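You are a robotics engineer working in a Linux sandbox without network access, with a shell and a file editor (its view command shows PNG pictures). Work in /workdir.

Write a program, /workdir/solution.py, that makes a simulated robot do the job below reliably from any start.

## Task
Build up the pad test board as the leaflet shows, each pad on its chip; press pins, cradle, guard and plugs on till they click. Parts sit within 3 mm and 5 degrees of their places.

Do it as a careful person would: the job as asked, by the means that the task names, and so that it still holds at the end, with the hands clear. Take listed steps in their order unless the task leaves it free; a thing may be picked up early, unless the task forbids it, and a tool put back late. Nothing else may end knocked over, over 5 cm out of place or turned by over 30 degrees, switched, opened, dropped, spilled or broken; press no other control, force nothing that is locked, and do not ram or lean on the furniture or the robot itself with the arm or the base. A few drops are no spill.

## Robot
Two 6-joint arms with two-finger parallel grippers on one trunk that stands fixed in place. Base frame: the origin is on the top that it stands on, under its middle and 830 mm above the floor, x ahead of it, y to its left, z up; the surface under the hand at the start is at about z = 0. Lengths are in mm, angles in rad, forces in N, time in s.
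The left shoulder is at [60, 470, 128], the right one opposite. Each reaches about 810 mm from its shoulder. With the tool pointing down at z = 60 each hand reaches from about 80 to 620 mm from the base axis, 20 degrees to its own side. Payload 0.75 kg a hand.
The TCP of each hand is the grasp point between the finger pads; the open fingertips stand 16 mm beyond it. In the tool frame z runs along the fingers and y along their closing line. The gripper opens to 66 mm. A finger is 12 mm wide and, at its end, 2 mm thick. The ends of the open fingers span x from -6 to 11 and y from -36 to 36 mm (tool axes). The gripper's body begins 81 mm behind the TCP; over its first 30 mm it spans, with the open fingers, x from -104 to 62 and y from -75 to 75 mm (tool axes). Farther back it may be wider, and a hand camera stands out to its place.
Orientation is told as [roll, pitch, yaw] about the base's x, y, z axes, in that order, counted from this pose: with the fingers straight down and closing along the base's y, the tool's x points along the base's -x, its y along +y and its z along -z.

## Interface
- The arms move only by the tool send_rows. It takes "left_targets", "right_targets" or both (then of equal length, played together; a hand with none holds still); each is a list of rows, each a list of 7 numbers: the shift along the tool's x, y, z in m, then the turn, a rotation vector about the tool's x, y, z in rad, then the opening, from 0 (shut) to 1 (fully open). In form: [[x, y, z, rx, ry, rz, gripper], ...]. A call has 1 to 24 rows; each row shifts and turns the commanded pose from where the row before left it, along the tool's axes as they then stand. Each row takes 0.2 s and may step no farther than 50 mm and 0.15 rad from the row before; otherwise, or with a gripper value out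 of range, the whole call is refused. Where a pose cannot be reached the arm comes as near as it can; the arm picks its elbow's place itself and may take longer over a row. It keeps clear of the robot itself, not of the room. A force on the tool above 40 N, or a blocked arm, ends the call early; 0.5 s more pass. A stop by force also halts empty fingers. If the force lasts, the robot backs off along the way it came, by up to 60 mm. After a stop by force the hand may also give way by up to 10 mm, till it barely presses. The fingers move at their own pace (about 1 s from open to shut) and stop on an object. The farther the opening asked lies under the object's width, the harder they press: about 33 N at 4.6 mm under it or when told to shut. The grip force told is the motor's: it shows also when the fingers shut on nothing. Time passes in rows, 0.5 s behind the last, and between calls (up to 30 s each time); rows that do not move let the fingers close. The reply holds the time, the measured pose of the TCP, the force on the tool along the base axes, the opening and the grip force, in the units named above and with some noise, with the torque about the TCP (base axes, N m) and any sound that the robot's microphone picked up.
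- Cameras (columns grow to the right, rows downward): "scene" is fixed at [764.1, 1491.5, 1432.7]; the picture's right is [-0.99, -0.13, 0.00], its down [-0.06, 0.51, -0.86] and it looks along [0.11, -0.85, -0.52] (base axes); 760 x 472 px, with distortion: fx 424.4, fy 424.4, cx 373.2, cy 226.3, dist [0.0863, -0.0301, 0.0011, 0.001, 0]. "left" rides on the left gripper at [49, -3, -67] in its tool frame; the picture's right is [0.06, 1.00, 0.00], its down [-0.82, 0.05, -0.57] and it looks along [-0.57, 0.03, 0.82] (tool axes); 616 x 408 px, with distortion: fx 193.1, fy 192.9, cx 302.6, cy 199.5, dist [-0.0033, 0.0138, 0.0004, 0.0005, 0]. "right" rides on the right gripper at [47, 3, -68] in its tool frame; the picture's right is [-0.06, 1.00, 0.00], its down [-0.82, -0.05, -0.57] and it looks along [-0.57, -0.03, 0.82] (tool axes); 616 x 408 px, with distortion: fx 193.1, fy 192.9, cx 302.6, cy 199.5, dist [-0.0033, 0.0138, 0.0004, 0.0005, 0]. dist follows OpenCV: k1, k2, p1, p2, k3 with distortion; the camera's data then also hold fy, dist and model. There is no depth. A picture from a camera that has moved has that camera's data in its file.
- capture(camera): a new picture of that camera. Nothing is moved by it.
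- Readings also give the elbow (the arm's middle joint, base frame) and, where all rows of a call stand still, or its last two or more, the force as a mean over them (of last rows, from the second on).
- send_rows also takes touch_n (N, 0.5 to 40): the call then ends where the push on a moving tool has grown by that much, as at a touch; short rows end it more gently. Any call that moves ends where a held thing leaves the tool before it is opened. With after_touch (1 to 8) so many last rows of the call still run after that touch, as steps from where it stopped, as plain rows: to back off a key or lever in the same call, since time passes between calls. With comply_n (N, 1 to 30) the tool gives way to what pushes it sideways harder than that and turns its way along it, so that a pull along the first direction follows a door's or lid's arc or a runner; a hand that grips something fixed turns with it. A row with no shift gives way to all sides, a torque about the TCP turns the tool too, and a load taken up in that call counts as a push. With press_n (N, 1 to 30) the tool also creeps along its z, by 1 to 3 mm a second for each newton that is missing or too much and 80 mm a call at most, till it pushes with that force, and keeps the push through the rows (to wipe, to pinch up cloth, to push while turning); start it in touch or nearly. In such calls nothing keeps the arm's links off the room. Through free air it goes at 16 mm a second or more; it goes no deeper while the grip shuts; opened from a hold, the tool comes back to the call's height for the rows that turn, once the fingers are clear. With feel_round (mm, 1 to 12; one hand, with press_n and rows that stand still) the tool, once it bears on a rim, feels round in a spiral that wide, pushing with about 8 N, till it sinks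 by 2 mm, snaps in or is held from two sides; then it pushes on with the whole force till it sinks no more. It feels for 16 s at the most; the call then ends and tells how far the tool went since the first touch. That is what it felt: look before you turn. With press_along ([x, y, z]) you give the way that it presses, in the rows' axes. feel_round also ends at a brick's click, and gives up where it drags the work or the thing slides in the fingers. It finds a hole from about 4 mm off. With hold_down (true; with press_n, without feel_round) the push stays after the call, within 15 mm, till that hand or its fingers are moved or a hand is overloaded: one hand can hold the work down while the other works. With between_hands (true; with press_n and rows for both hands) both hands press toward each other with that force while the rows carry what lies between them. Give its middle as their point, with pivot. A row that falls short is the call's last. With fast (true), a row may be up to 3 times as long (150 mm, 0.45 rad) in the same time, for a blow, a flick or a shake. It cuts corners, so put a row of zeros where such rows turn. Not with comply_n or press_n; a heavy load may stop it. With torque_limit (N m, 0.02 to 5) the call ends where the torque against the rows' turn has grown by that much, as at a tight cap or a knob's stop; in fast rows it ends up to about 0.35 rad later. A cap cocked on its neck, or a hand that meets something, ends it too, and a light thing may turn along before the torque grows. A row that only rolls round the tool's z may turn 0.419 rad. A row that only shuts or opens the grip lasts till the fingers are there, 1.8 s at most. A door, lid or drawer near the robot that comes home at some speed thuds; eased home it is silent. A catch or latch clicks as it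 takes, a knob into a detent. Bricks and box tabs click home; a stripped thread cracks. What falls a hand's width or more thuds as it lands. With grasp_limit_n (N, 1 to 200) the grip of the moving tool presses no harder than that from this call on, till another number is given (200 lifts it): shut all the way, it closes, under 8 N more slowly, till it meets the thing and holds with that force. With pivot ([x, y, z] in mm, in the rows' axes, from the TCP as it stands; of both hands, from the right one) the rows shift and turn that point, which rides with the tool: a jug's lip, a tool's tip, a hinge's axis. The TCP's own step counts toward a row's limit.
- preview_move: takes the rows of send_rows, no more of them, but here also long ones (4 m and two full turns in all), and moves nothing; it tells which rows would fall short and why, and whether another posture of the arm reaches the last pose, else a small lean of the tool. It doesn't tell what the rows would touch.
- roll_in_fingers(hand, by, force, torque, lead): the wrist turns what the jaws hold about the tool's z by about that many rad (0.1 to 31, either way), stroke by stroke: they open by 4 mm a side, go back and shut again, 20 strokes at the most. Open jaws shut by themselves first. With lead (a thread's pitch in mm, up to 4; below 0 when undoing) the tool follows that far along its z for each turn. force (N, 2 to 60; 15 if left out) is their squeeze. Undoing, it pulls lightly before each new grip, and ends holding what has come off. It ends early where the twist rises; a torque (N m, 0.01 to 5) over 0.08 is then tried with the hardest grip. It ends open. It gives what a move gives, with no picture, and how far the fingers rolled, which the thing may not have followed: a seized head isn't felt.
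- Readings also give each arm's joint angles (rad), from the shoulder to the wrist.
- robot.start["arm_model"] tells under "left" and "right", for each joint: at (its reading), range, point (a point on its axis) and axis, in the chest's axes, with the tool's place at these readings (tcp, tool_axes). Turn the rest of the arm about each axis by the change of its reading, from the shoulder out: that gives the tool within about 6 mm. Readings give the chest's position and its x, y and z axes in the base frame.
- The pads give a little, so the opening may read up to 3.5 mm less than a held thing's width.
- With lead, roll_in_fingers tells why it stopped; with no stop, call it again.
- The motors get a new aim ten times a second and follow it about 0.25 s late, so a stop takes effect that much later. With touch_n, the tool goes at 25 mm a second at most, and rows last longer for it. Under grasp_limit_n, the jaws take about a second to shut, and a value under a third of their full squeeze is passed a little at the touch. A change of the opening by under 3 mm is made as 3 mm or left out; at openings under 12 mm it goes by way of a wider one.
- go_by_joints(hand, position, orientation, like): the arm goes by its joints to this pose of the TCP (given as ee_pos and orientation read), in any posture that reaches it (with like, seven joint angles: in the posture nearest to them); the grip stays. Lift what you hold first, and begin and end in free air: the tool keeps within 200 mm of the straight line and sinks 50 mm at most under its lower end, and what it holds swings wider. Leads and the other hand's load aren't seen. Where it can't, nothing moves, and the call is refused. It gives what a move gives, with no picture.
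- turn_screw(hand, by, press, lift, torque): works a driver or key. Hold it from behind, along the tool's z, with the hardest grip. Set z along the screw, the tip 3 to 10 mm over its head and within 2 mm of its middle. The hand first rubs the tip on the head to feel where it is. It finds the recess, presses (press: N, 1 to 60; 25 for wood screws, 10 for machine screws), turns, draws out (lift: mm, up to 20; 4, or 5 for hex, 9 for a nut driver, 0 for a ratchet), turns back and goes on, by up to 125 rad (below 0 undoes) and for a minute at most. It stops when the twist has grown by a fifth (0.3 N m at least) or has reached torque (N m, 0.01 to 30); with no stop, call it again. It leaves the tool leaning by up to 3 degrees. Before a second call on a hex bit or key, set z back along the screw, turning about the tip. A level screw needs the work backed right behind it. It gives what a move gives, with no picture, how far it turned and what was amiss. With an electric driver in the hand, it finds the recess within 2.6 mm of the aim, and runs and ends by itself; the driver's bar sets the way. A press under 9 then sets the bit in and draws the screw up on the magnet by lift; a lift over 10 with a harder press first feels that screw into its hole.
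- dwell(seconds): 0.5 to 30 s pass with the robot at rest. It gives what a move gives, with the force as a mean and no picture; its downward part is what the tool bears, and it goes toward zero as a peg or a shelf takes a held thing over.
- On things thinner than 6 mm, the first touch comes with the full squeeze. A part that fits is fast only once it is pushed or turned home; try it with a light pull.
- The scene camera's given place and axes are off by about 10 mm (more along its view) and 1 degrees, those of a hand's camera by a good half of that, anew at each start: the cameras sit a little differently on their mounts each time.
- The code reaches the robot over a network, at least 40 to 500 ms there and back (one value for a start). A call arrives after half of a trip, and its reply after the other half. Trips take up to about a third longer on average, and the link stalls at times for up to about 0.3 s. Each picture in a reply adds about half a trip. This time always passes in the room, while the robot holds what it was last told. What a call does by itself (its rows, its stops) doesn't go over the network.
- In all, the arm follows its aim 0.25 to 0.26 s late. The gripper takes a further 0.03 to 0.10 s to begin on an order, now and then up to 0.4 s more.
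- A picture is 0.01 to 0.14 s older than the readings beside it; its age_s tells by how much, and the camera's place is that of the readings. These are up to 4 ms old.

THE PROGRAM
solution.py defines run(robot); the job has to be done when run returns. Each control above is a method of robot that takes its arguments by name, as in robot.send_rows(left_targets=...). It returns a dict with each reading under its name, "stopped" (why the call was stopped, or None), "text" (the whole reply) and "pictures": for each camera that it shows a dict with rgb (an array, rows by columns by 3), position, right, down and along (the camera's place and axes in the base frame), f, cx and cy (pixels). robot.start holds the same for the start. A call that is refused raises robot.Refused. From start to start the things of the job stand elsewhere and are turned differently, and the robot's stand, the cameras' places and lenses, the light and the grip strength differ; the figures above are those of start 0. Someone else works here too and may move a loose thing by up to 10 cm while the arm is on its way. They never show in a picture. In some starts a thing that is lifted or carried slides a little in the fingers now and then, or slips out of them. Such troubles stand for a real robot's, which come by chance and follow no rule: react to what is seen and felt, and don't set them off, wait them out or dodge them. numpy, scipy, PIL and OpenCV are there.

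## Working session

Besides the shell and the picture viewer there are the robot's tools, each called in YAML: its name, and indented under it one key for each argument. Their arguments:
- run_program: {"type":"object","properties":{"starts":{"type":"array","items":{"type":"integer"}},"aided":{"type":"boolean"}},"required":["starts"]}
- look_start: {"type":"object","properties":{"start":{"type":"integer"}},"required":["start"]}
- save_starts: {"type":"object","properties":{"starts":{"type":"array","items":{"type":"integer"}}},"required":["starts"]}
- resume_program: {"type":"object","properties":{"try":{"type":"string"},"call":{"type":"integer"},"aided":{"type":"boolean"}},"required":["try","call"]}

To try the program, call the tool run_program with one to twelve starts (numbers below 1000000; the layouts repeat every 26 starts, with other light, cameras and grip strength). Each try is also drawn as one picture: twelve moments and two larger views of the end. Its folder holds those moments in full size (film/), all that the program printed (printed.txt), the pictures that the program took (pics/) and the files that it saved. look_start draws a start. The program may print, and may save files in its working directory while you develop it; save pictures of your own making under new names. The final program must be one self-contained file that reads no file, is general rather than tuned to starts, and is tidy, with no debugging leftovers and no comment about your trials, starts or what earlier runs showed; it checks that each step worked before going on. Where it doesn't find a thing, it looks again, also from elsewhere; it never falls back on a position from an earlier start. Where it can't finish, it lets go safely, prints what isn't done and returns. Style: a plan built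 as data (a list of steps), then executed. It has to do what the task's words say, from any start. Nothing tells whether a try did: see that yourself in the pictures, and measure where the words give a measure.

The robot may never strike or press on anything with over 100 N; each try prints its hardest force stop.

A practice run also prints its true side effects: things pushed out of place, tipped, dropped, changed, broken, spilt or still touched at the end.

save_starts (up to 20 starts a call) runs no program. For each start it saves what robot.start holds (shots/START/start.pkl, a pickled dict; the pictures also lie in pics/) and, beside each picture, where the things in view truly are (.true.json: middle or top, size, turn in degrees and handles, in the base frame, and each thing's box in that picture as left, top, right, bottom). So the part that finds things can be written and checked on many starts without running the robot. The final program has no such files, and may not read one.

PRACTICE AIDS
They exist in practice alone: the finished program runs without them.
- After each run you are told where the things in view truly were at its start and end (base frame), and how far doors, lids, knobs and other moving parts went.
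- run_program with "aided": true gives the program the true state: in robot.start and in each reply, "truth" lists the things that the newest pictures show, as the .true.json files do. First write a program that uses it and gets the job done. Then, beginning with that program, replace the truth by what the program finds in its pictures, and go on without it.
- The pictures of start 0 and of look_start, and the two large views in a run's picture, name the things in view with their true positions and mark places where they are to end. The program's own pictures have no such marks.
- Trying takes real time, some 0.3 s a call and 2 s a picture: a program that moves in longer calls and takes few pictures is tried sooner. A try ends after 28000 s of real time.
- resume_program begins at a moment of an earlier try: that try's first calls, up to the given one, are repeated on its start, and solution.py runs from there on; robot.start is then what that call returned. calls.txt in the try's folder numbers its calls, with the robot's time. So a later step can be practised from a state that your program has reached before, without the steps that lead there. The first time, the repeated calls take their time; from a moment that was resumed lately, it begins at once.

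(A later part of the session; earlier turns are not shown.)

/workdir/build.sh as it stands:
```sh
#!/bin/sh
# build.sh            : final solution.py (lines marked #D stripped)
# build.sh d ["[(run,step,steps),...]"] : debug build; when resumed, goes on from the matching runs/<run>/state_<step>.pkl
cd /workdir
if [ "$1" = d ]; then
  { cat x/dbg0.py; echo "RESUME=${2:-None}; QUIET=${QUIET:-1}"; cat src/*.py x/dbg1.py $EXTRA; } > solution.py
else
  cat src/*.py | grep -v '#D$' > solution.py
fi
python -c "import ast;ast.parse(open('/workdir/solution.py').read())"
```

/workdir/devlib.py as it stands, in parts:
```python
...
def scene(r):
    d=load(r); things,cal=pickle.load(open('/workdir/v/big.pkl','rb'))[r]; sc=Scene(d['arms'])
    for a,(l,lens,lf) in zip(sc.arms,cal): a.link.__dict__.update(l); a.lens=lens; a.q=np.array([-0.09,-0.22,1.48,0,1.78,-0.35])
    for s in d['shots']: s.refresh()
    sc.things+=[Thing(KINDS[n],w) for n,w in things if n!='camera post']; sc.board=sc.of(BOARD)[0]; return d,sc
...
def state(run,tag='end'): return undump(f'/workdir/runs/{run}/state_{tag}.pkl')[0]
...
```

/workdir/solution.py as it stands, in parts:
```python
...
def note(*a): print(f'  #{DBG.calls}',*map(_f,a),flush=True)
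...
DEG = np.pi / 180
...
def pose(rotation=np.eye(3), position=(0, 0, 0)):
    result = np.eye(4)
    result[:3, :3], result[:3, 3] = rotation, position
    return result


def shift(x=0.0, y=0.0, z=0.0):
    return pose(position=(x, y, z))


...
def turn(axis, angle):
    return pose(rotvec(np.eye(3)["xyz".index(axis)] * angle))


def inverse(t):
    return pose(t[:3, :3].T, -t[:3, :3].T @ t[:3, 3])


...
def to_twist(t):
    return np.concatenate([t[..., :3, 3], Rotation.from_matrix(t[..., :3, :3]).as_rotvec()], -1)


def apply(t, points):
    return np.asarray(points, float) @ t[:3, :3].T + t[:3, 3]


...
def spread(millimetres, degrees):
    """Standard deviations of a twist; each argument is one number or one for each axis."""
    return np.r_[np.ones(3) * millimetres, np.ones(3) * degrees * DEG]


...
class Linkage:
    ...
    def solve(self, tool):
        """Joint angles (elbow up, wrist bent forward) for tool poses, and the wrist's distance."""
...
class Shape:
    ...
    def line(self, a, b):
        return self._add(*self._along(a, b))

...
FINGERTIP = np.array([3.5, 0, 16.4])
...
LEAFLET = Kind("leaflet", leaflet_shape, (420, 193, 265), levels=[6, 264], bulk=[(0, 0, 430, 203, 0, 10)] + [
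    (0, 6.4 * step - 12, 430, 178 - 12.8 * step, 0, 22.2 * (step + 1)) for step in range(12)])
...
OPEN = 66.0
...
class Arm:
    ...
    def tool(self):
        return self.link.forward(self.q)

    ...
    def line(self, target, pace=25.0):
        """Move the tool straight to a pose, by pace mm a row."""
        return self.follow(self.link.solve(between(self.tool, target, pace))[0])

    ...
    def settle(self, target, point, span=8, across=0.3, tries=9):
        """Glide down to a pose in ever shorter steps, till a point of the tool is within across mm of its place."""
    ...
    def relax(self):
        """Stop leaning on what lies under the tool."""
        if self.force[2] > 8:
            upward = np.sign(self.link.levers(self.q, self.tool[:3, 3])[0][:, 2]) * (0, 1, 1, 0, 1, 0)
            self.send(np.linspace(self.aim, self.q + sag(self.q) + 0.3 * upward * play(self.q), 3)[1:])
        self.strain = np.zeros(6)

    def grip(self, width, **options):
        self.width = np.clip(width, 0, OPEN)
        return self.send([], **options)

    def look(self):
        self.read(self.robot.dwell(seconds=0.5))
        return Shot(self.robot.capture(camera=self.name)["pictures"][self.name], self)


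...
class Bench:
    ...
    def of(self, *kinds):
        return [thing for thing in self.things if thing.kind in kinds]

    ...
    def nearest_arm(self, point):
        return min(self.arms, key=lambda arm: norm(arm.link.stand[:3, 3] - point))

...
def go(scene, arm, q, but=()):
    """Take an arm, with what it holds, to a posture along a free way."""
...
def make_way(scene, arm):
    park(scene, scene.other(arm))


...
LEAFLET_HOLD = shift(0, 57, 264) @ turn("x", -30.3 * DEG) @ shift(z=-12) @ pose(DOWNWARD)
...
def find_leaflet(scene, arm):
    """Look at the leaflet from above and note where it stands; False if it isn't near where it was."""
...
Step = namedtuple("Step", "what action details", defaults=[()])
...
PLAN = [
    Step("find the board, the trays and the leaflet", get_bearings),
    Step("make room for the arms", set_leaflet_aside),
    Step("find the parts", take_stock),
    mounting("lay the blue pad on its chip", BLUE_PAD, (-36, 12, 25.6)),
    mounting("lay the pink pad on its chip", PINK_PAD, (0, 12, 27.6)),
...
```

View /workdir/v/a.png

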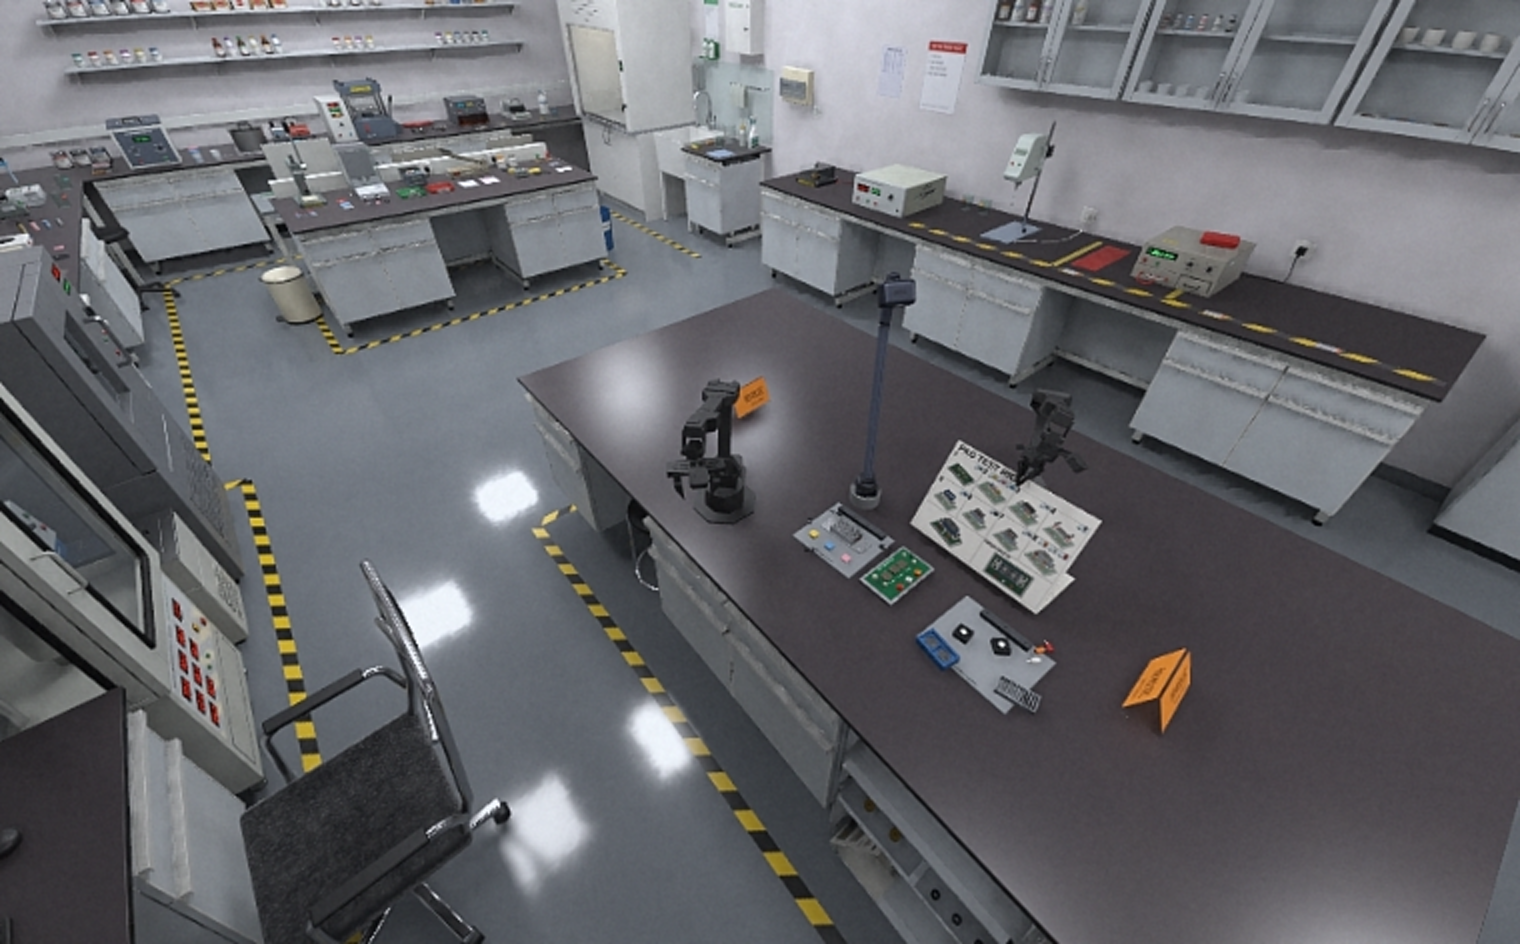

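```bash
cd /workdir && ls runs/055_start2670/pics | grep scene; for r in 055_start2629 055_start2608 055_start2674 055_start2632 055_start2610 053_start2653 053_start2656 053_start2607; do echo "## $r"; awk '/^== \[1\]|^== \[18\]/{p=1} /^== \[2\]|^== \[19\]/{p=0} p' runs/$r/printed.txt | grep -v "aside" | cut -c1-150; done; python - <<'E'
import cv2,numpy as np,glob
f=sorted(glob.glob('/workdir/runs/055_start2670/pics/*scene.png'))
ims=[cv2.imread(x)[190:320,420:580] for x in f[:1]+['/workdir/runs/056_start2670/pics/193_scene.png']]
cv2.imwrite('/workdir/v/a.png',cv2.resize(np.hstack(ims),None,fx=4,fy=4,interpolation=cv2.INTER_CUBIC))
E
```

```text
000_scene.json
000_scene.png
## 055_start2629
== [1] make room for the arms call 130 t=235
  #159 leaflet 0.63 909 [-2.14 -1.37 0 0 -0 0.4]
  #159 way 25 [1.19 -0.87 2.25 -0.3 1.32 -1.03]
  #164 gripped 2.60 [2 3.5 3.1]
  #174 set 2.60 [1.7 4.2 2.1] [1.62 0.73 -0.31]
  #188 leaflet 0.44 699 [0.94 1.03 0 0 0 0.75]
  #190 ok 103s cpu 4s
== [18] put the leaflet back call 1597 t=2582
  #1608 leaflet 0.61 707 [0.09 -3.88 0 0.01 -0 -0.9]
  #1608 way 25 [-1.04 -0.87 2.25 -0.27 1.31 -1.09]
  #1612 gripped 2.60 [2.4 -2.9 4.7]
  #1617 STOPPED left stopped in row 6 (left hand): the force on the tool passed its limit at 40 N (the readings are from after the stop); the commande
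  #1622 set 2.60 [-5 12 -0.5] [5.33 4.85 52]
  #1634 leaflet 0.35 567 [32 6.32 0 0 0 13]
  #1634 way 25 [1.14 -0.87 2.25 -0.38 1.38 -0.86]
  #1638 gripped 2.60 [1 3.4 4.2]
  #1646 set 2.60 [-2.2 1.9 6.3] [3.48 0.83 -3.01]
  #1659 leaflet 0.64 665 [10 9.23 -0.01 -0.03 0 -3.96]
  #1661 ok 99s cpu 5s
## 055_start2608
== [1] make room for the arms call 133 t=235
  #160 leaflet 0.67 595 [-0.06 -2.83 -0 -0.02 0 -0.54]
  #160 way 25 [0.15 -0.86 2.25 0.41 1.42 0.63]
  #165 gripped 2.40 [3.1 -1.4 9]
  #174 set 2.40 [-3.7 -0.9 -1.6] [3.07 0.37 2.17]
  #187 leaflet 0.49 807 [0.26 -1.86 0 0.01 0 -0.46]
  #189 ok 93s cpu 4s
== [18] put the leaflet back call 1508 t=2309
  #1521 leaflet 0.69 640 [0 -0.5 0 0.01 0 -0.28]
  #1521 way 25 [-2 -0.87 2.25 0.38 1.41 0.67]
  #1526 gripped 2.40 [-2.4 -2.1 5.2]
  #1530 STOPPED right stopped in row 9 (right hand): the force on the tool passed its limit at 40 N (the readings are from after the stop); the comman
  #1537 set 2.40 [-2.5 3.8 -13] [0.1 -6.79 32]
  #1550 leaflet 0.68 663 [12 -8.36 -0.01 -0.03 0 -3.57]
  #1551 ok 64s cpu 3s
## 055_start2674
== [1] make room for the arms call 130 t=216
  #159 leaflet 0.59 719 [-1.23 -1.63 -0.01 -0.03 0 0.58]
  #159 way 25 [1.35 -1 2.28 -0.23 1.37 -1.16]
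  #164 gripped 2.60 [-0.8 2.3 6.7]
  #168 STOPPED left stopped in row 9 (left hand): the force on the tool passed its limit at 42 N (the readings are from after the stop); the commanded
  #173 set 2.60 [1.7 -3.7 -6.3] [-1.62 -2.95 39]
  #186 leaflet 0.33 622 [14 11 -0 -0 0 -0.21]
  #188 ok 112s cpu 4s
== [18] put the leaflet back call 1898 t=3069
  #1910 leaflet 0.45 569 [-13 -9.68 0 0 -0 -1.04]
  #1910 way 25 [-0.91 -1.02 2.29 -0.18 1.37 -1.26]
  #1915 gripped 2.60 [1.9 -6.4 6.9]
  #1925 set 2.60 [-2.8 0.3 -4.7] [1.07 1.3 -2.81]
  #1938 leaflet 0.71 686 [-4.04 2.75 -0.01 -0.03 0.01 0.14]
  #1940 ok 70s cpu 4s
## 055_start2632
== [1] make room for the arms call 133 t=288
  #160 leaflet 0.63 752 [0.67 -1.96 -0.01 -0.03 0 -0.56]
  #160 way 25 [0.85 -0.96 2.28 0.01 1.32 1.55]
  #166 gripped 2.50 [0.3 -3.6 -1.4]
  #179 set 2.50 [3.1 0.3 -7.1] [1.67 -1.07 2.1]
  #191 leaflet 0.63 703 [2.11 -1.86 -0 -0.01 0 0.92]
  #193 ok 102s cpu 4s
== [18] put the leaflet back call 1288 t=2425
  #1302 leaflet 0.72 738 [-0.06 1.25 -0 -0.02 -0 -0.79]
  #1302 way 25 [-1.41 -0.95 2.29 0.08 1.32 1.46]
  #1307 gripped 2.50 [1.3 2.9 3.4]
  #1316 set 2.50 [-0.6 -4.1 1.9] [-1.25 3.6 -3.45]
  #1329 leaflet 0.65 855 [-1.16 5.37 -0 -0.01 -0 -1.38]
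  #1331 ok 71s cpu 2s
## 055_start2610
== [1] make room for the arms call 134 t=279
  #163 leaflet 0.54 866 [-2.54 -1.17 -0 -0.02 0 0.37]
  #163 way 23.65 [1.61 -0.87 2.25 -0.35 1.34 -0.84]
  #168 gripped 2.50 [-1 1 5.8]
  #178 set 2.50 [0.1 1.2 -1] [1.74 -3.93 -1.28]
  #191 leaflet 0.52 671 [2.64 1.83 -0 -0.01 0 0.21]
  #192 ok 107s cpu 4s
== [18] put the leaflet back call 1961 t=3642
  #1972 leaflet 0.46 864 [0.68 -1.39 0 0 0.01 1.19]
  #1972 way 25 [-0.58 -0.89 2.25 -0.34 1.35 -0.84]
  #1976 gripped 2.50 [-4.3 -0.4 5.3]
  #1984 set 2.50 [2.7 0.8 -1.9] [2.07 3.84 2.98]
  #1997 leaflet 0.62 723 [-2.66 -3.28 -0 -0.02 0.01 0.23]
  #1999 ok 71s cpu 4s
## 053_start2653
== [1] make room for the arms call 130 t=264
  #158 leaflet 0.76 658 [1 -1.03 -0.01 -0.03 0 -0.01]
  #158 way 25 [0.9 -0.91 2.26 0.02 1.22 1.57]
  #162 gripped 2.70 [1.8 -3 7.7]
  #170 set 2.70 [-1 -5.3 1.4] [2.53 4.58 -0.88]
  #182 leaflet 0.55 822 [-0.31 1.52 -0 -0.01 0.01 0.02]
  #184 ok 90s cpu 4s
== [18] put the leaflet back call 1415 t=2438
  #1429 leaflet 0.75 713 [-0.39 -1.95 -0 -0.01 0 -1.09]
  #1429 way 25 [-1.26 -0.92 2.26 -0 1.23 -1.54]
  #1433 gripped 2.70 [-0.6 1 7.1]
  #1445 set 2.70 [-0.4 -4.3 -0.5] [-1.27 -2.48 -3.18]
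  #1458 leaflet 0.58 776 [-1.14 3 -0 -0.02 -0.01 -0.12]
  #1460 ok 72s cpu 3s
## 053_start2656
== [1] make room for the arms call 132 t=239
  #161 leaflet 0.54 863 [-2.69 -1.37 -0.01 -0.03 -0 -0.02]
  #161 way 25 [0.62 -0.81 2.23 0.18 1.23 1.16]
  #165 gripped 2.60 [0.1 1.2 6.3]
  #175 set 2.60 [3.4 -0.1 -6.2] [0.46 -2.6 -0.65]
  #188 leaflet 0.45 739 [12 3.63 -0 0 -0 0.03]
  #190 ok 85s cpu 5s
== [18] put the leaflet back call 1482 t=2327
  #1494 leaflet 0.49 851 [-8.79 -5.8 0 0.01 -0.01 -0.15]
  #1494 way 25 [-1.61 -0.81 2.23 0.2 1.24 1.12]
  #1498 gripped 2.60 [-0.9 -1.6 2.9]
  #1499 STOPPED left stopped in row 9 (left hand): the held thing left the tool; the commanded pose is now the measured one [0.8 -1.8 -1.6]
  #1499 set 0.00 [0.8 -1.8 -1.6] [-124 362 53]
  #1512 leaflet 0.48 567 [5.85 43 0 0 -0 -0.53]
  #1512 way 25 [-1.88 -0.93 2.27 0.32 1.39 0.87]
  #1517 gripped 2.60 [0.6 -1 2.2]
  #1528 set 2.60 [2.4 -3.4 6.9] [-0.03 1.1 -3.25]
  #1541 leaflet 0.55 1020 [-3.86 3 -0.01 -0.05 0 1.18]
  #1543 ok 85s cpu 5s
## 053_start2607
== [1] make room for the arms call 135 t=261
  #135 ok 0s cpu 0s
== [18] put the leaflet back call 1571 t=2617
  #1571 ok 0s cpu 0s
```

View /workdir/v/a.png

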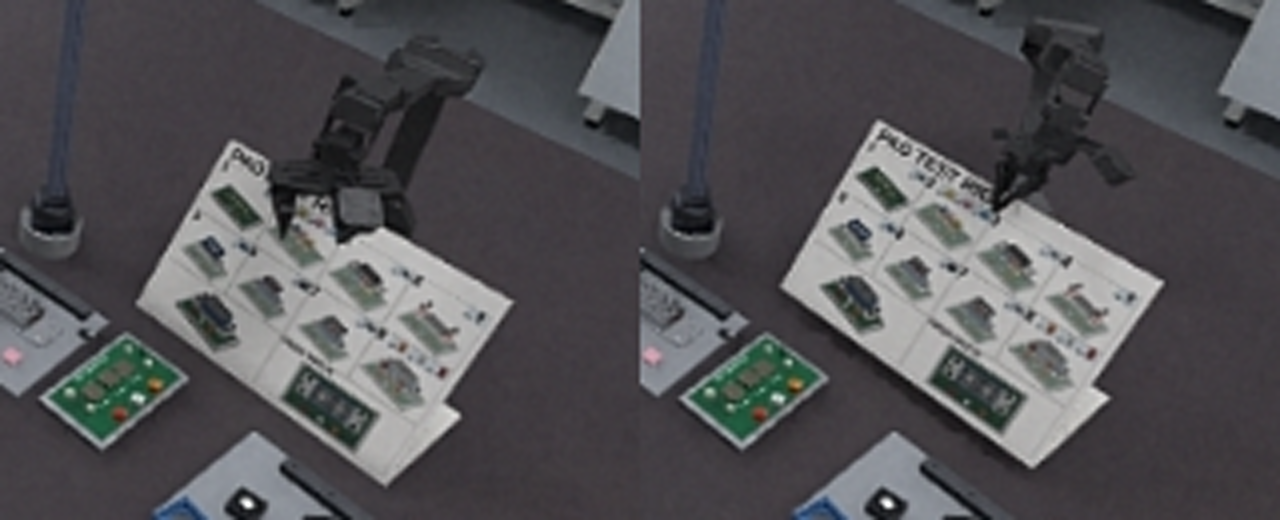

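```bash
cd /workdir && python - <<'E'
import cv2,numpy as np,glob
f=sorted(glob.glob('/workdir/runs/056_start2670/film/*.png'))
ims=[cv2.imread(x) for x in f]
g=['/workdir/runs/056_start2670/pics/%s_left.png'%n for n in (195,242,291,169,173,177)]
h=[cv2.resize(cv2.imread(x),(640,400)) for x in g]
cv2.imwrite('/workdir/v/a.png',np.vstack([np.hstack([ims[2],ims[5],ims[9]]),np.hstack(h[:3]),np.hstack(h[3:])]))
E
grep -n "leaflet" runs/055_start2629/*.txt | grep -v printed | head; ls runs/055_start2629
```

```text
calls.txt
film
film.png
pics
printed.txt
solution.py
state_0.pkl
state_1.pkl
state_10.pkl
state_11.pkl
state_12.pkl
state_13.pkl
state_14.pkl
state_15.pkl
state_16.pkl
state_17.pkl
state_18.pkl
state_19.pkl
state_2.pkl
state_3.pkl
state_4.pkl
state_5.pkl
state_6.pkl
state_7.pkl
state_8.pkl
state_9.pkl
state_end.pkl
trace.txt
views.pkl
```

View /workdir/v/a.png

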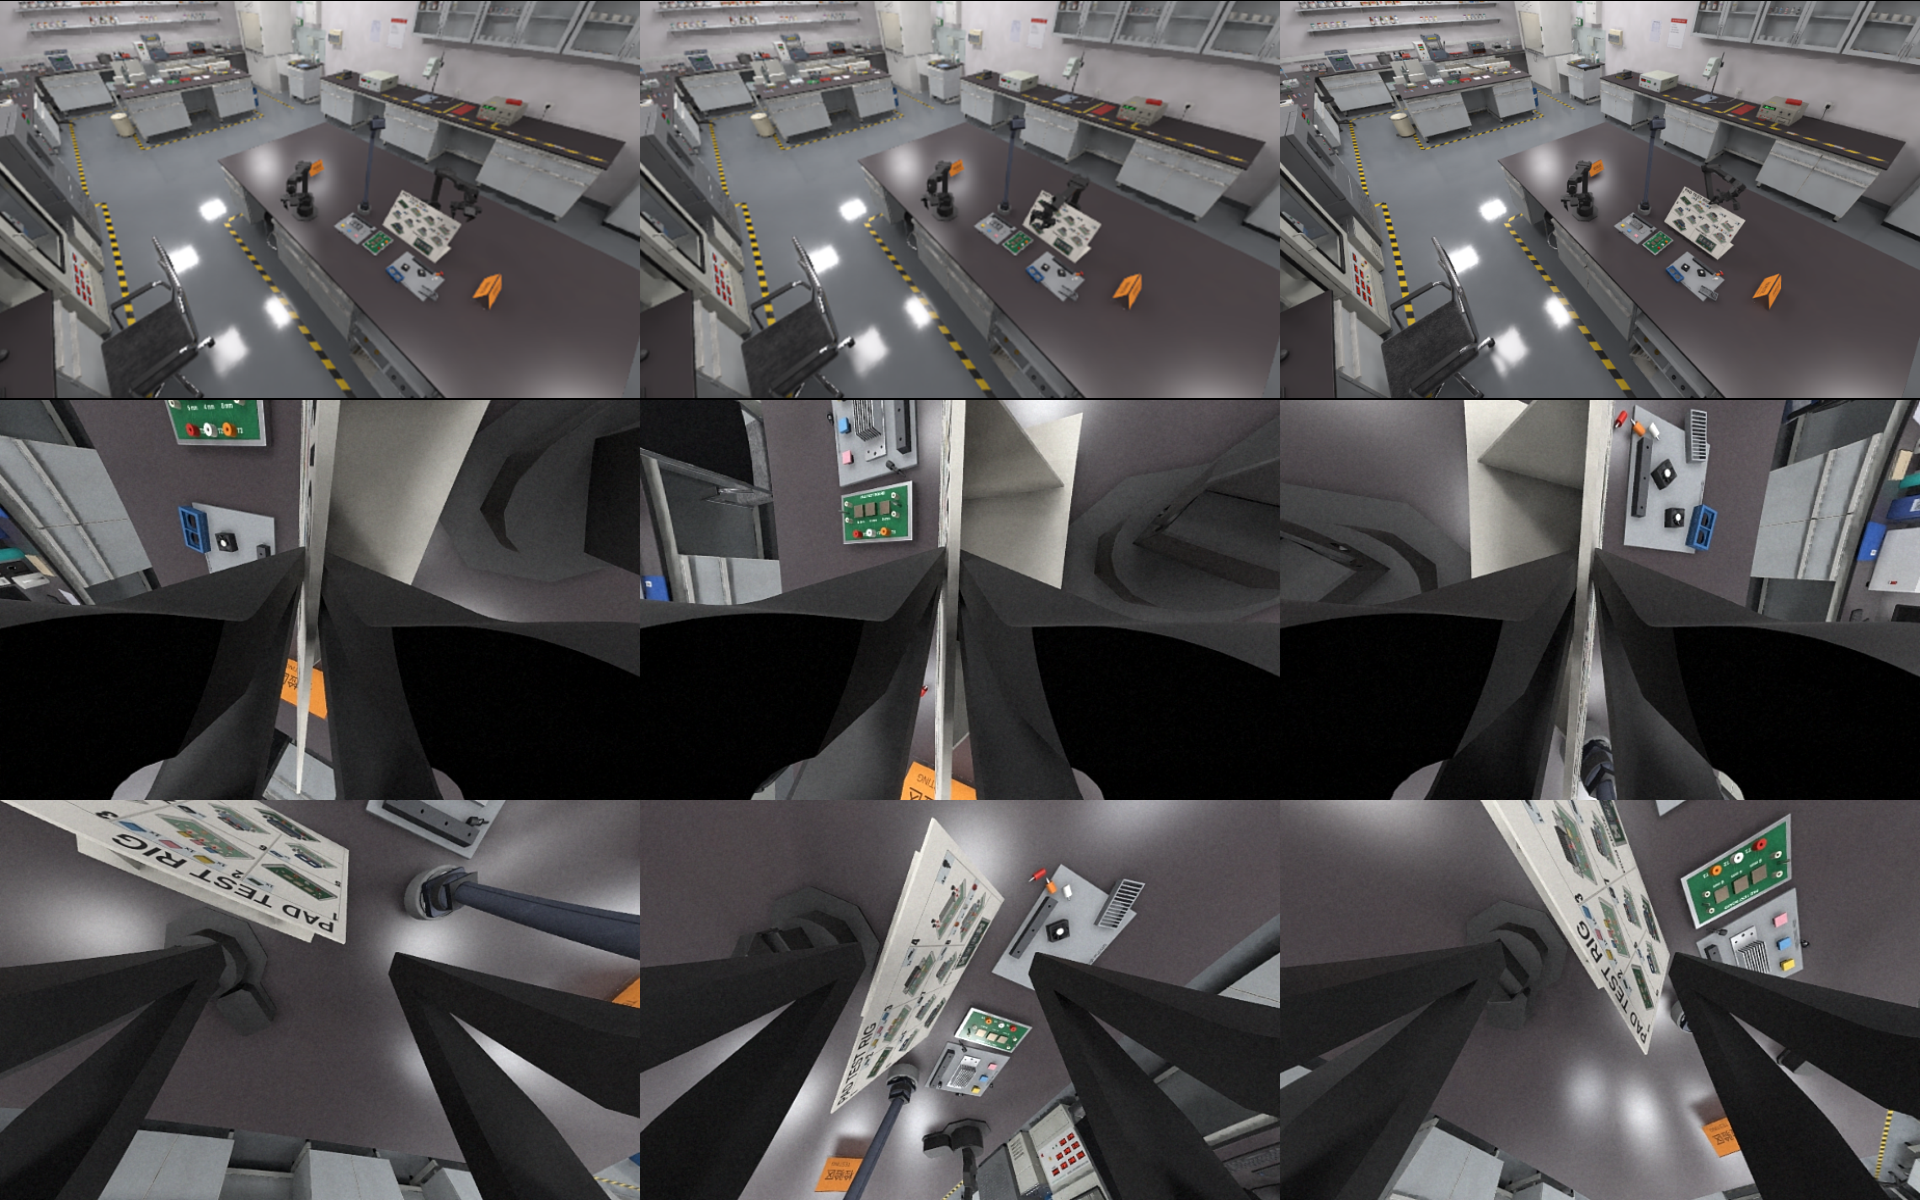

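```bash
cd /workdir && cat > x/lf.py <<'E'

def _exp(scene):
    leaflet, = scene.of(LEAFLET); arm = scene.nearest_arm(leaflet.pose[:3,3]); make_way(scene, arm)
    find_leaflet(scene, arm)
    axis=shift(*arm.link.stand[:2,3]); note('axis',apply(inverse(leaflet.pose),axis[:3,3]))
    holds=[LEAFLET_HOLD @ turn("z", f) @ turn("y", 20*DEG*(1 if f==0 else -1)) for f in (0,np.pi)]
    hold=min(holds,key=lambda e:abs(arm.link.solve(leaflet.pose@e)[0][5]))
    arm.grip(OPEN)
    go(scene, arm, arm.link.solve(leaflet.pose @ hold @ shift(z=-75))[0])
    arm.line(leaflet.pose @ hold, 6)
    arm.settle(leaflet.pose @ hold, FINGERTIP, across=2, tries=3)
    arm.grip(0)
    for x,y,sw in ((0,0,0),(0,-10,0),(0,-20,0),(0,-30,0),(25,0,0),(-25,0,0),(0,0,-8)):
        base=axis@turn('z',sw*DEG)@inverse(axis)@leaflet.pose@shift(x,y,0)
        arm.line(shift(z=26)@base@hold,8)
        for z in (33,40,47,54,61):
            ok=arm.line(shift(z=z)@base@hold,8)
            tw=to_twist(inverse(base)@arm.tool@inverse(hold))/spread(1,1)
            note(x,y,sw,z,ok,tw,leaflet.pose[:3,:3].T@arm.force,arm.opening)
            if arm.force[2]<-22 or not ok: break
        arm.look()
        arm.line(shift(z=24)@base@hold,8); note(' down',to_twist(inverse(base)@arm.tool@inverse(hold))/spread(1,1),arm.force)
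    arm.line(shift(z=24)@leaflet.pose@hold,8); arm.line(shift(z=2)@leaflet.pose@hold,8)
    arm.relax(); arm.grip(OPEN); arm.line(arm.tool @ shift(z=-75), 15)
PLAN[1]=Step('exp',_exp)
ATTEMPTS=1
QUIET=0
E
./build.sh d "[('055_start2670',1,[1])]" && cat x/lf.py >> solution.py
```

```text
(no output)
```

resume_program:
  try: "runs/055_start2670"
  call: 134
  aided: true

```text
start 2670: the program ran to its end; ended at 357 s after 73 calls; force stops 1, the hardest at 40 N; side effects: none; picture: runs/057_start2670/film.png
truly, at the start (base frame, mm): pad test board middle [327.0, 76.0, 22.0], turned 136.0 degrees; gap pad middle [240.0, -119.0, 19.0], turned 48.0 degrees; gap pad middle [284.0, -71.0, 18.0], turned 48.0 degrees; heat sink middle [183.0, -68.0, 23.0], turned 48.0 degrees; cooling fan middle [511.0, 227.0, 18.0], turned -40.0 degrees; cooling fan middle [538.0, 316.0, 18.0], turned -178.0 degrees; push pin middle [224.0, 54.0, 11.0], turned 97.0 degrees; push pin middle [255.0, -174.0, 12.0], turned -19.0 degrees; fan cradle middle [567.0, 153.0, 20.0], turned -144.0 degrees; fan guard middle [665.0, 324.0, 16.0], turned 58.0 degrees; sensor plug middle [514.0, 441.0, 6.0], turned 105.0 degrees; sensor plug middle [567.0, 387.0, 14.0], turned -171.0 degrees; sensor plug middle [534.0, 415.0, 14.0], turned 18.0 degrees; test board leaflet middle [227.0, 345.0, 133.0], turned 44.0 degrees; fan board middle [544.0, 276.0, 13.0], turned 44.0 degrees
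truly, at the end (base frame, mm): pad test board middle [327.0, 76.0, 22.0], turned 136.0 degrees; gap pad middle [240.0, -119.0, 19.0], turned 48.0 degrees; gap pad middle [284.0, -71.0, 18.0], turned 48.0 degrees; gap pad middle [196.0, -168.0, 20.0], turned 48.0 degrees; heat sink middle [183.0, -68.0, 23.0], turned 48.0 degrees; cooling fan middle [511.0, 227.0, 18.0], turned -40.0 degrees; cooling fan middle [538.0, 316.0, 18.0], turned -178.0 degrees; push pin middle [224.0, 54.0, 11.0], turned 97.0 degrees; push pin middle [255.0, -174.0, 12.0], turned -19.0 degrees; fan cradle middle [567.0, 153.0, 20.0], turned -144.0 degrees; fan guard middle [665.0, 324.0, 16.0], turned 58.0 degrees; sensor plug middle [567.0, 387.0, 14.0], turned -171.0 degrees; sensor plug middle [534.0, 415.0, 14.0], turned 18.0 degrees; test board leaflet middle [227.0, 346.0, 133.0], turned 45.0 degrees
] exp call 134 t=0
  #146 leaflet 0.69 742 [-2.2 -1.14 -0.01 -0.03 0 0.44]
  #146 axis [-35 210 0]
  #153 0 0 0 33 True [-1.42 3.35 29 0.72 0.47 0.01] [-5.46 3.54 -12] 2.60
  #154 0 0 0 40 True [-0.76 7.3 32 1.16 0.22 0.02] [-2.18 -0.41 -21] 2.60
  #155 STOPPED left stopped in row 3 (left hand): the force on the tool passed its limit at 40 N (the readings are from after the stop); the commanded pose is n [0.3 1 -4]
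  #155 0 0 0 47 False [0.18 18 31 3.02 0.52 -0.38] [0.91 0.52 -4] 2.60
  #158  down [3.01 -1.55 28 -0.48 -0.43 0.59] [6.7 0.7 4.8]
  #160 0 -10 0 33 True [0.9 0.23 35 -0.13 -0.25 0.12] [-6.14 2.11 -12] 2.60
  #161 0 -10 0 40 True [1.84 0.4 41 0.03 -0.15 0.45] [-4.23 4.99 -12] 2.60
  #162 0 -10 0 47 True [1.61 0.99 48 -0 -0.25 0.33] [-5.74 3.25 -13] 2.60
  #163 0 -10 0 54 True [1.35 0.91 55 -0.01 -0.24 0.32] [-6.23 3.03 -14] 2.60
  #164 0 -10 0 61 True [1.12 0.6 62 -0.03 -0.23 0.31] [-5.97 1.27 -13] 2.60
  #167  down [1.6 -0.96 27 -0.35 -0.34 0.2] [6.3 0.9 6.5]
  #169 0 -20 0 33 True [-0.17 0.43 31 0.26 0.03 -0.12] [-6.08 5.51 -12] 2.60
  #170 0 -20 0 40 True [1.25 0.32 38 0.16 0.17 0.31] [-4.07 1.67 -7.1] 2.60
  #171 0 -20 0 47 True [0.01 0.1 45 0.3 0.16 0.18] [-4.49 4.27 -12] 2.60
  #172 0 -20 0 54 True [1.33 1.07 51 0.38 0.04 0.26] [-5.27 4.18 -12] 2.60
  #173 0 -20 0 61 True [-0.28 1.36 58 0.39 0.16 -0.1] [-5.37 2.48 -11] 2.60
  #176  down [3.3 -0.59 24 -0.03 -0.4 0.3] [7.8 2.1 5.8]
  #178 0 -30 0 33 True [-1.52 2.31 30 0.25 0.18 -0.29] [-5.59 5.87 -12] 2.60
  #179 0 -30 0 40 True [-3.31 2.3 37 0.26 0.31 -0.48] [-6.71 2.52 -12] 2.60
  #180 0 -30 0 47 True [-2.3 0.97 44 0.15 0.4 -0.11] [-4.5 4.41 -12] 2.60
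  #181 0 -30 0 54 True [-2.66 1.24 52 0.35 0.38 -0.36] [-5.34 4.25 -13] 2.60
  #182 0 -30 0 61 True [-1.5 0.49 58 0.14 0.48 -0.12] [-5.91 1.48 -12] 2.60
  #185  down [-3.23 0.79 23 0.19 0.43 -0.14] [8.8 3 4.9]
  #187 25 0 0 33 True [1.19 0.94 33 0.01 -0.04 -0.29] [-6.63 1.89 -14] 2.60
  #188 25 0 0 40 True [-0.1 8.07 33 1.21 0.25 -0.68] [-10 3.63 -29] 2.60
  #191  down [1.4 -0.57 26 -0.05 -0.32 -0.05] [6.2 5.4 5.2]
  #193 -25 0 0 33 True [-0.79 1.33 31 0.23 -0.1 0.06] [-4.43 4.63 -13] 2.60
  #194 -25 0 0 40 True [-0.15 7.77 33 1.29 0 -0.18] [-5.44 5.31 -24] 2.60
  #197  down [1.91 1.94 24 0.43 -0.25 0.4] [6.4 2.5 5.4]
  #199 0 0 -8 33 True [0.29 -0.02 33 0.1 0.07 0.12] [-6.79 2.73 -12] 2.60
  #200 0 0 -8 40 True [-0.02 5.36 34 0.87 0.33 -0.01] [-6.83 4.57 -25] 2.60
  #203  down [0.79 -0.7 25 0 -0.04 -0.18] [8.2 2.9 5.1]
  #207 ok 75s cpu 1s
```

```bash
cd /workdir && cat src/a_geom.py | sed -n 1,97p; python - <<'E'
from devlib import *
sc=state('057_start2670'); print({k:v for k,v in sc.arms[0].reply.items() if k not in('text','truth')}); print(sc.arms[0].q, sc.arms[0].told.limits)
E
grep -n "go_by_joints" -r x/*.py | head -3; grep -n "def " smoke.py
```

```text
import copy
import itertools
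from collections import namedtuple

import cv2
import numpy as np
from scipy import ndimage
from scipy.optimize import least_squares
from scipy.spatial import Delaunay
from scipy.spatial.transform import Rotation

# ---------------------------------------------------------------- geometry
# Lengths are in mm. A pose is a 4 x 4 matrix, a twist is a shift and a rotation vector.

UP = np.array([0.0, 0.0, 1.0])
DOWNWARD = np.diag([-1.0, 1.0, -1.0])
DEG = np.pi / 180
norm = np.linalg.norm


def unit(v):
    return v / np.maximum(norm(v, axis=-1, keepdims=True), 1e-12)


def pose(rotation=np.eye(3), position=(0, 0, 0)):
    result = np.eye(4)
    result[:3, :3], result[:3, 3] = rotation, position
    return result


def shift(x=0.0, y=0.0, z=0.0):
    return pose(position=(x, y, z))


def rotvec(vector):
    return cv2.Rodrigues(np.array(vector, float))[0]


def turn(axis, angle):
    return pose(rotvec(np.eye(3)["xyz".index(axis)] * angle))


def inverse(t):
    return pose(t[:3, :3].T, -t[:3, :3].T @ t[:3, 3])


def from_twist(twist):
    return pose(rotvec(twist[3:6]), twist[:3])


def to_twist(t):
    return np.concatenate([t[..., :3, 3], Rotation.from_matrix(t[..., :3, :3]).as_rotvec()], -1)


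def apply(t, points):
    return np.asarray(points, float) @ t[:3, :3].T + t[:3, 3]


def heading(t):
    return np.arctan2(t[1, 0], t[0, 0])


def flat(x, y, z, yaw):
    return shift(x, y, z) @ turn("z", yaw)


def along(position, axis):
    """The pose whose z runs along the axis, with its y level."""
    across = unit(np.cross(UP, axis) + (0, 1e-9, 0))
    return pose(np.c_[np.cross(across, axis), across, axis], position)


def wrap(angle):
    return (angle + np.pi) % (2 * np.pi) - np.pi


def ramp(value, low, high):
    return np.clip((value - low) / (high - low), 0, 1)


def spread(millimetres, degrees):
    """Standard deviations of a twist; each argument is one number or one for each axis."""
    return np.r_[np.ones(3) * millimetres, np.ones(3) * degrees * DEG]


def lattice(*spans):
    """Points on a grid; each span is (from, to, count)."""
    return np.stack(np.meshgrid(*(np.linspace(*span) for span in spans)), -1).reshape(-1, len(spans))


def between(start, end, pace):
    """Poses on the straight way from start to end, without the first."""
    rotation = to_twist(inverse(start) @ end)[3:]
    way = end[:3, 3] - start[:3, 3]
    count = int(max(norm(way) / pace, norm(rotation) * 250 / pace)) + 1
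    return np.array([pose(start[:3, :3] @ rotvec(rotation * share), start[:3, 3] + way * share)
                     for share in np.arange(1, count + 1) / count])
{'stopped': None, 'time': 357.4, 'left_ee_pos': [184.3, 422.6, 316.4], 'left_orientation': [-0.551, 0.319, 0.585], 'left_ft_force': [-4.5, -5.3, -9.4], 'left_wrist_torque': [0.15, -0.13, 0.23], 'left_opening': 66.0, 'left_gripper_force': 0.1, 'left_joint angles': [-0.56, -0.731, 0.0, 2.009, 0.649, 2.068, 0.374], 'left_elbow': [-71.9, 387.0, 390.9], 'right_ee_pos': [359.8, -496.7, 314.5], 'right_orientation': [-0.047, -0.115, 0.264], 'right_ft_force': [0.1, 0.3, 0.3], 'right_wrist_torque': [0.01, 0.0, 0.02], 'right_opening': 66.0, 'right_gripper_force': 0.0, 'right_joint angles': [-0.087, -0.239, 0.0, 1.543, -0.005, 1.714, -0.349], 'right_elbow': [47.0, -469.1, 434.0], "left joints allow a turn about the tool's z of": [3.316, -2.618], 'chest position': [-0.1, 0.1, 128.0], 'chest axes': [[1.0, 0.0, 0.0], [0.0, 1.0, 0.0], [0.0, 0.0, 1.0]], 'stops so far': '1, the hardest at 40 N'}
[-0.56 -0.73  2.01  0.65  2.07  0.38] [[-3.05  3.05]
 [-1.82  1.22]
 [ 0.03  3.11]
 [-3.05  3.05]
 [-1.83  2.2 ]
 [-3.05  3.05]]
x/j4.py:27:    for k in range(26): r=robot.go_by_joints(hand='left',position=(P+k*np.array([-.1,-.4,-.8])).tolist(),orientation=O); rec('joints',r)
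4:_s=open('p8.py').read(); exec(_s[_s.index('def stock_shots'):_s.index('ZS=')])
9:    def __init__(s,arm): s.a=arm
10:def send(self,aims,rest=1,**o):
14:def look(self):
```

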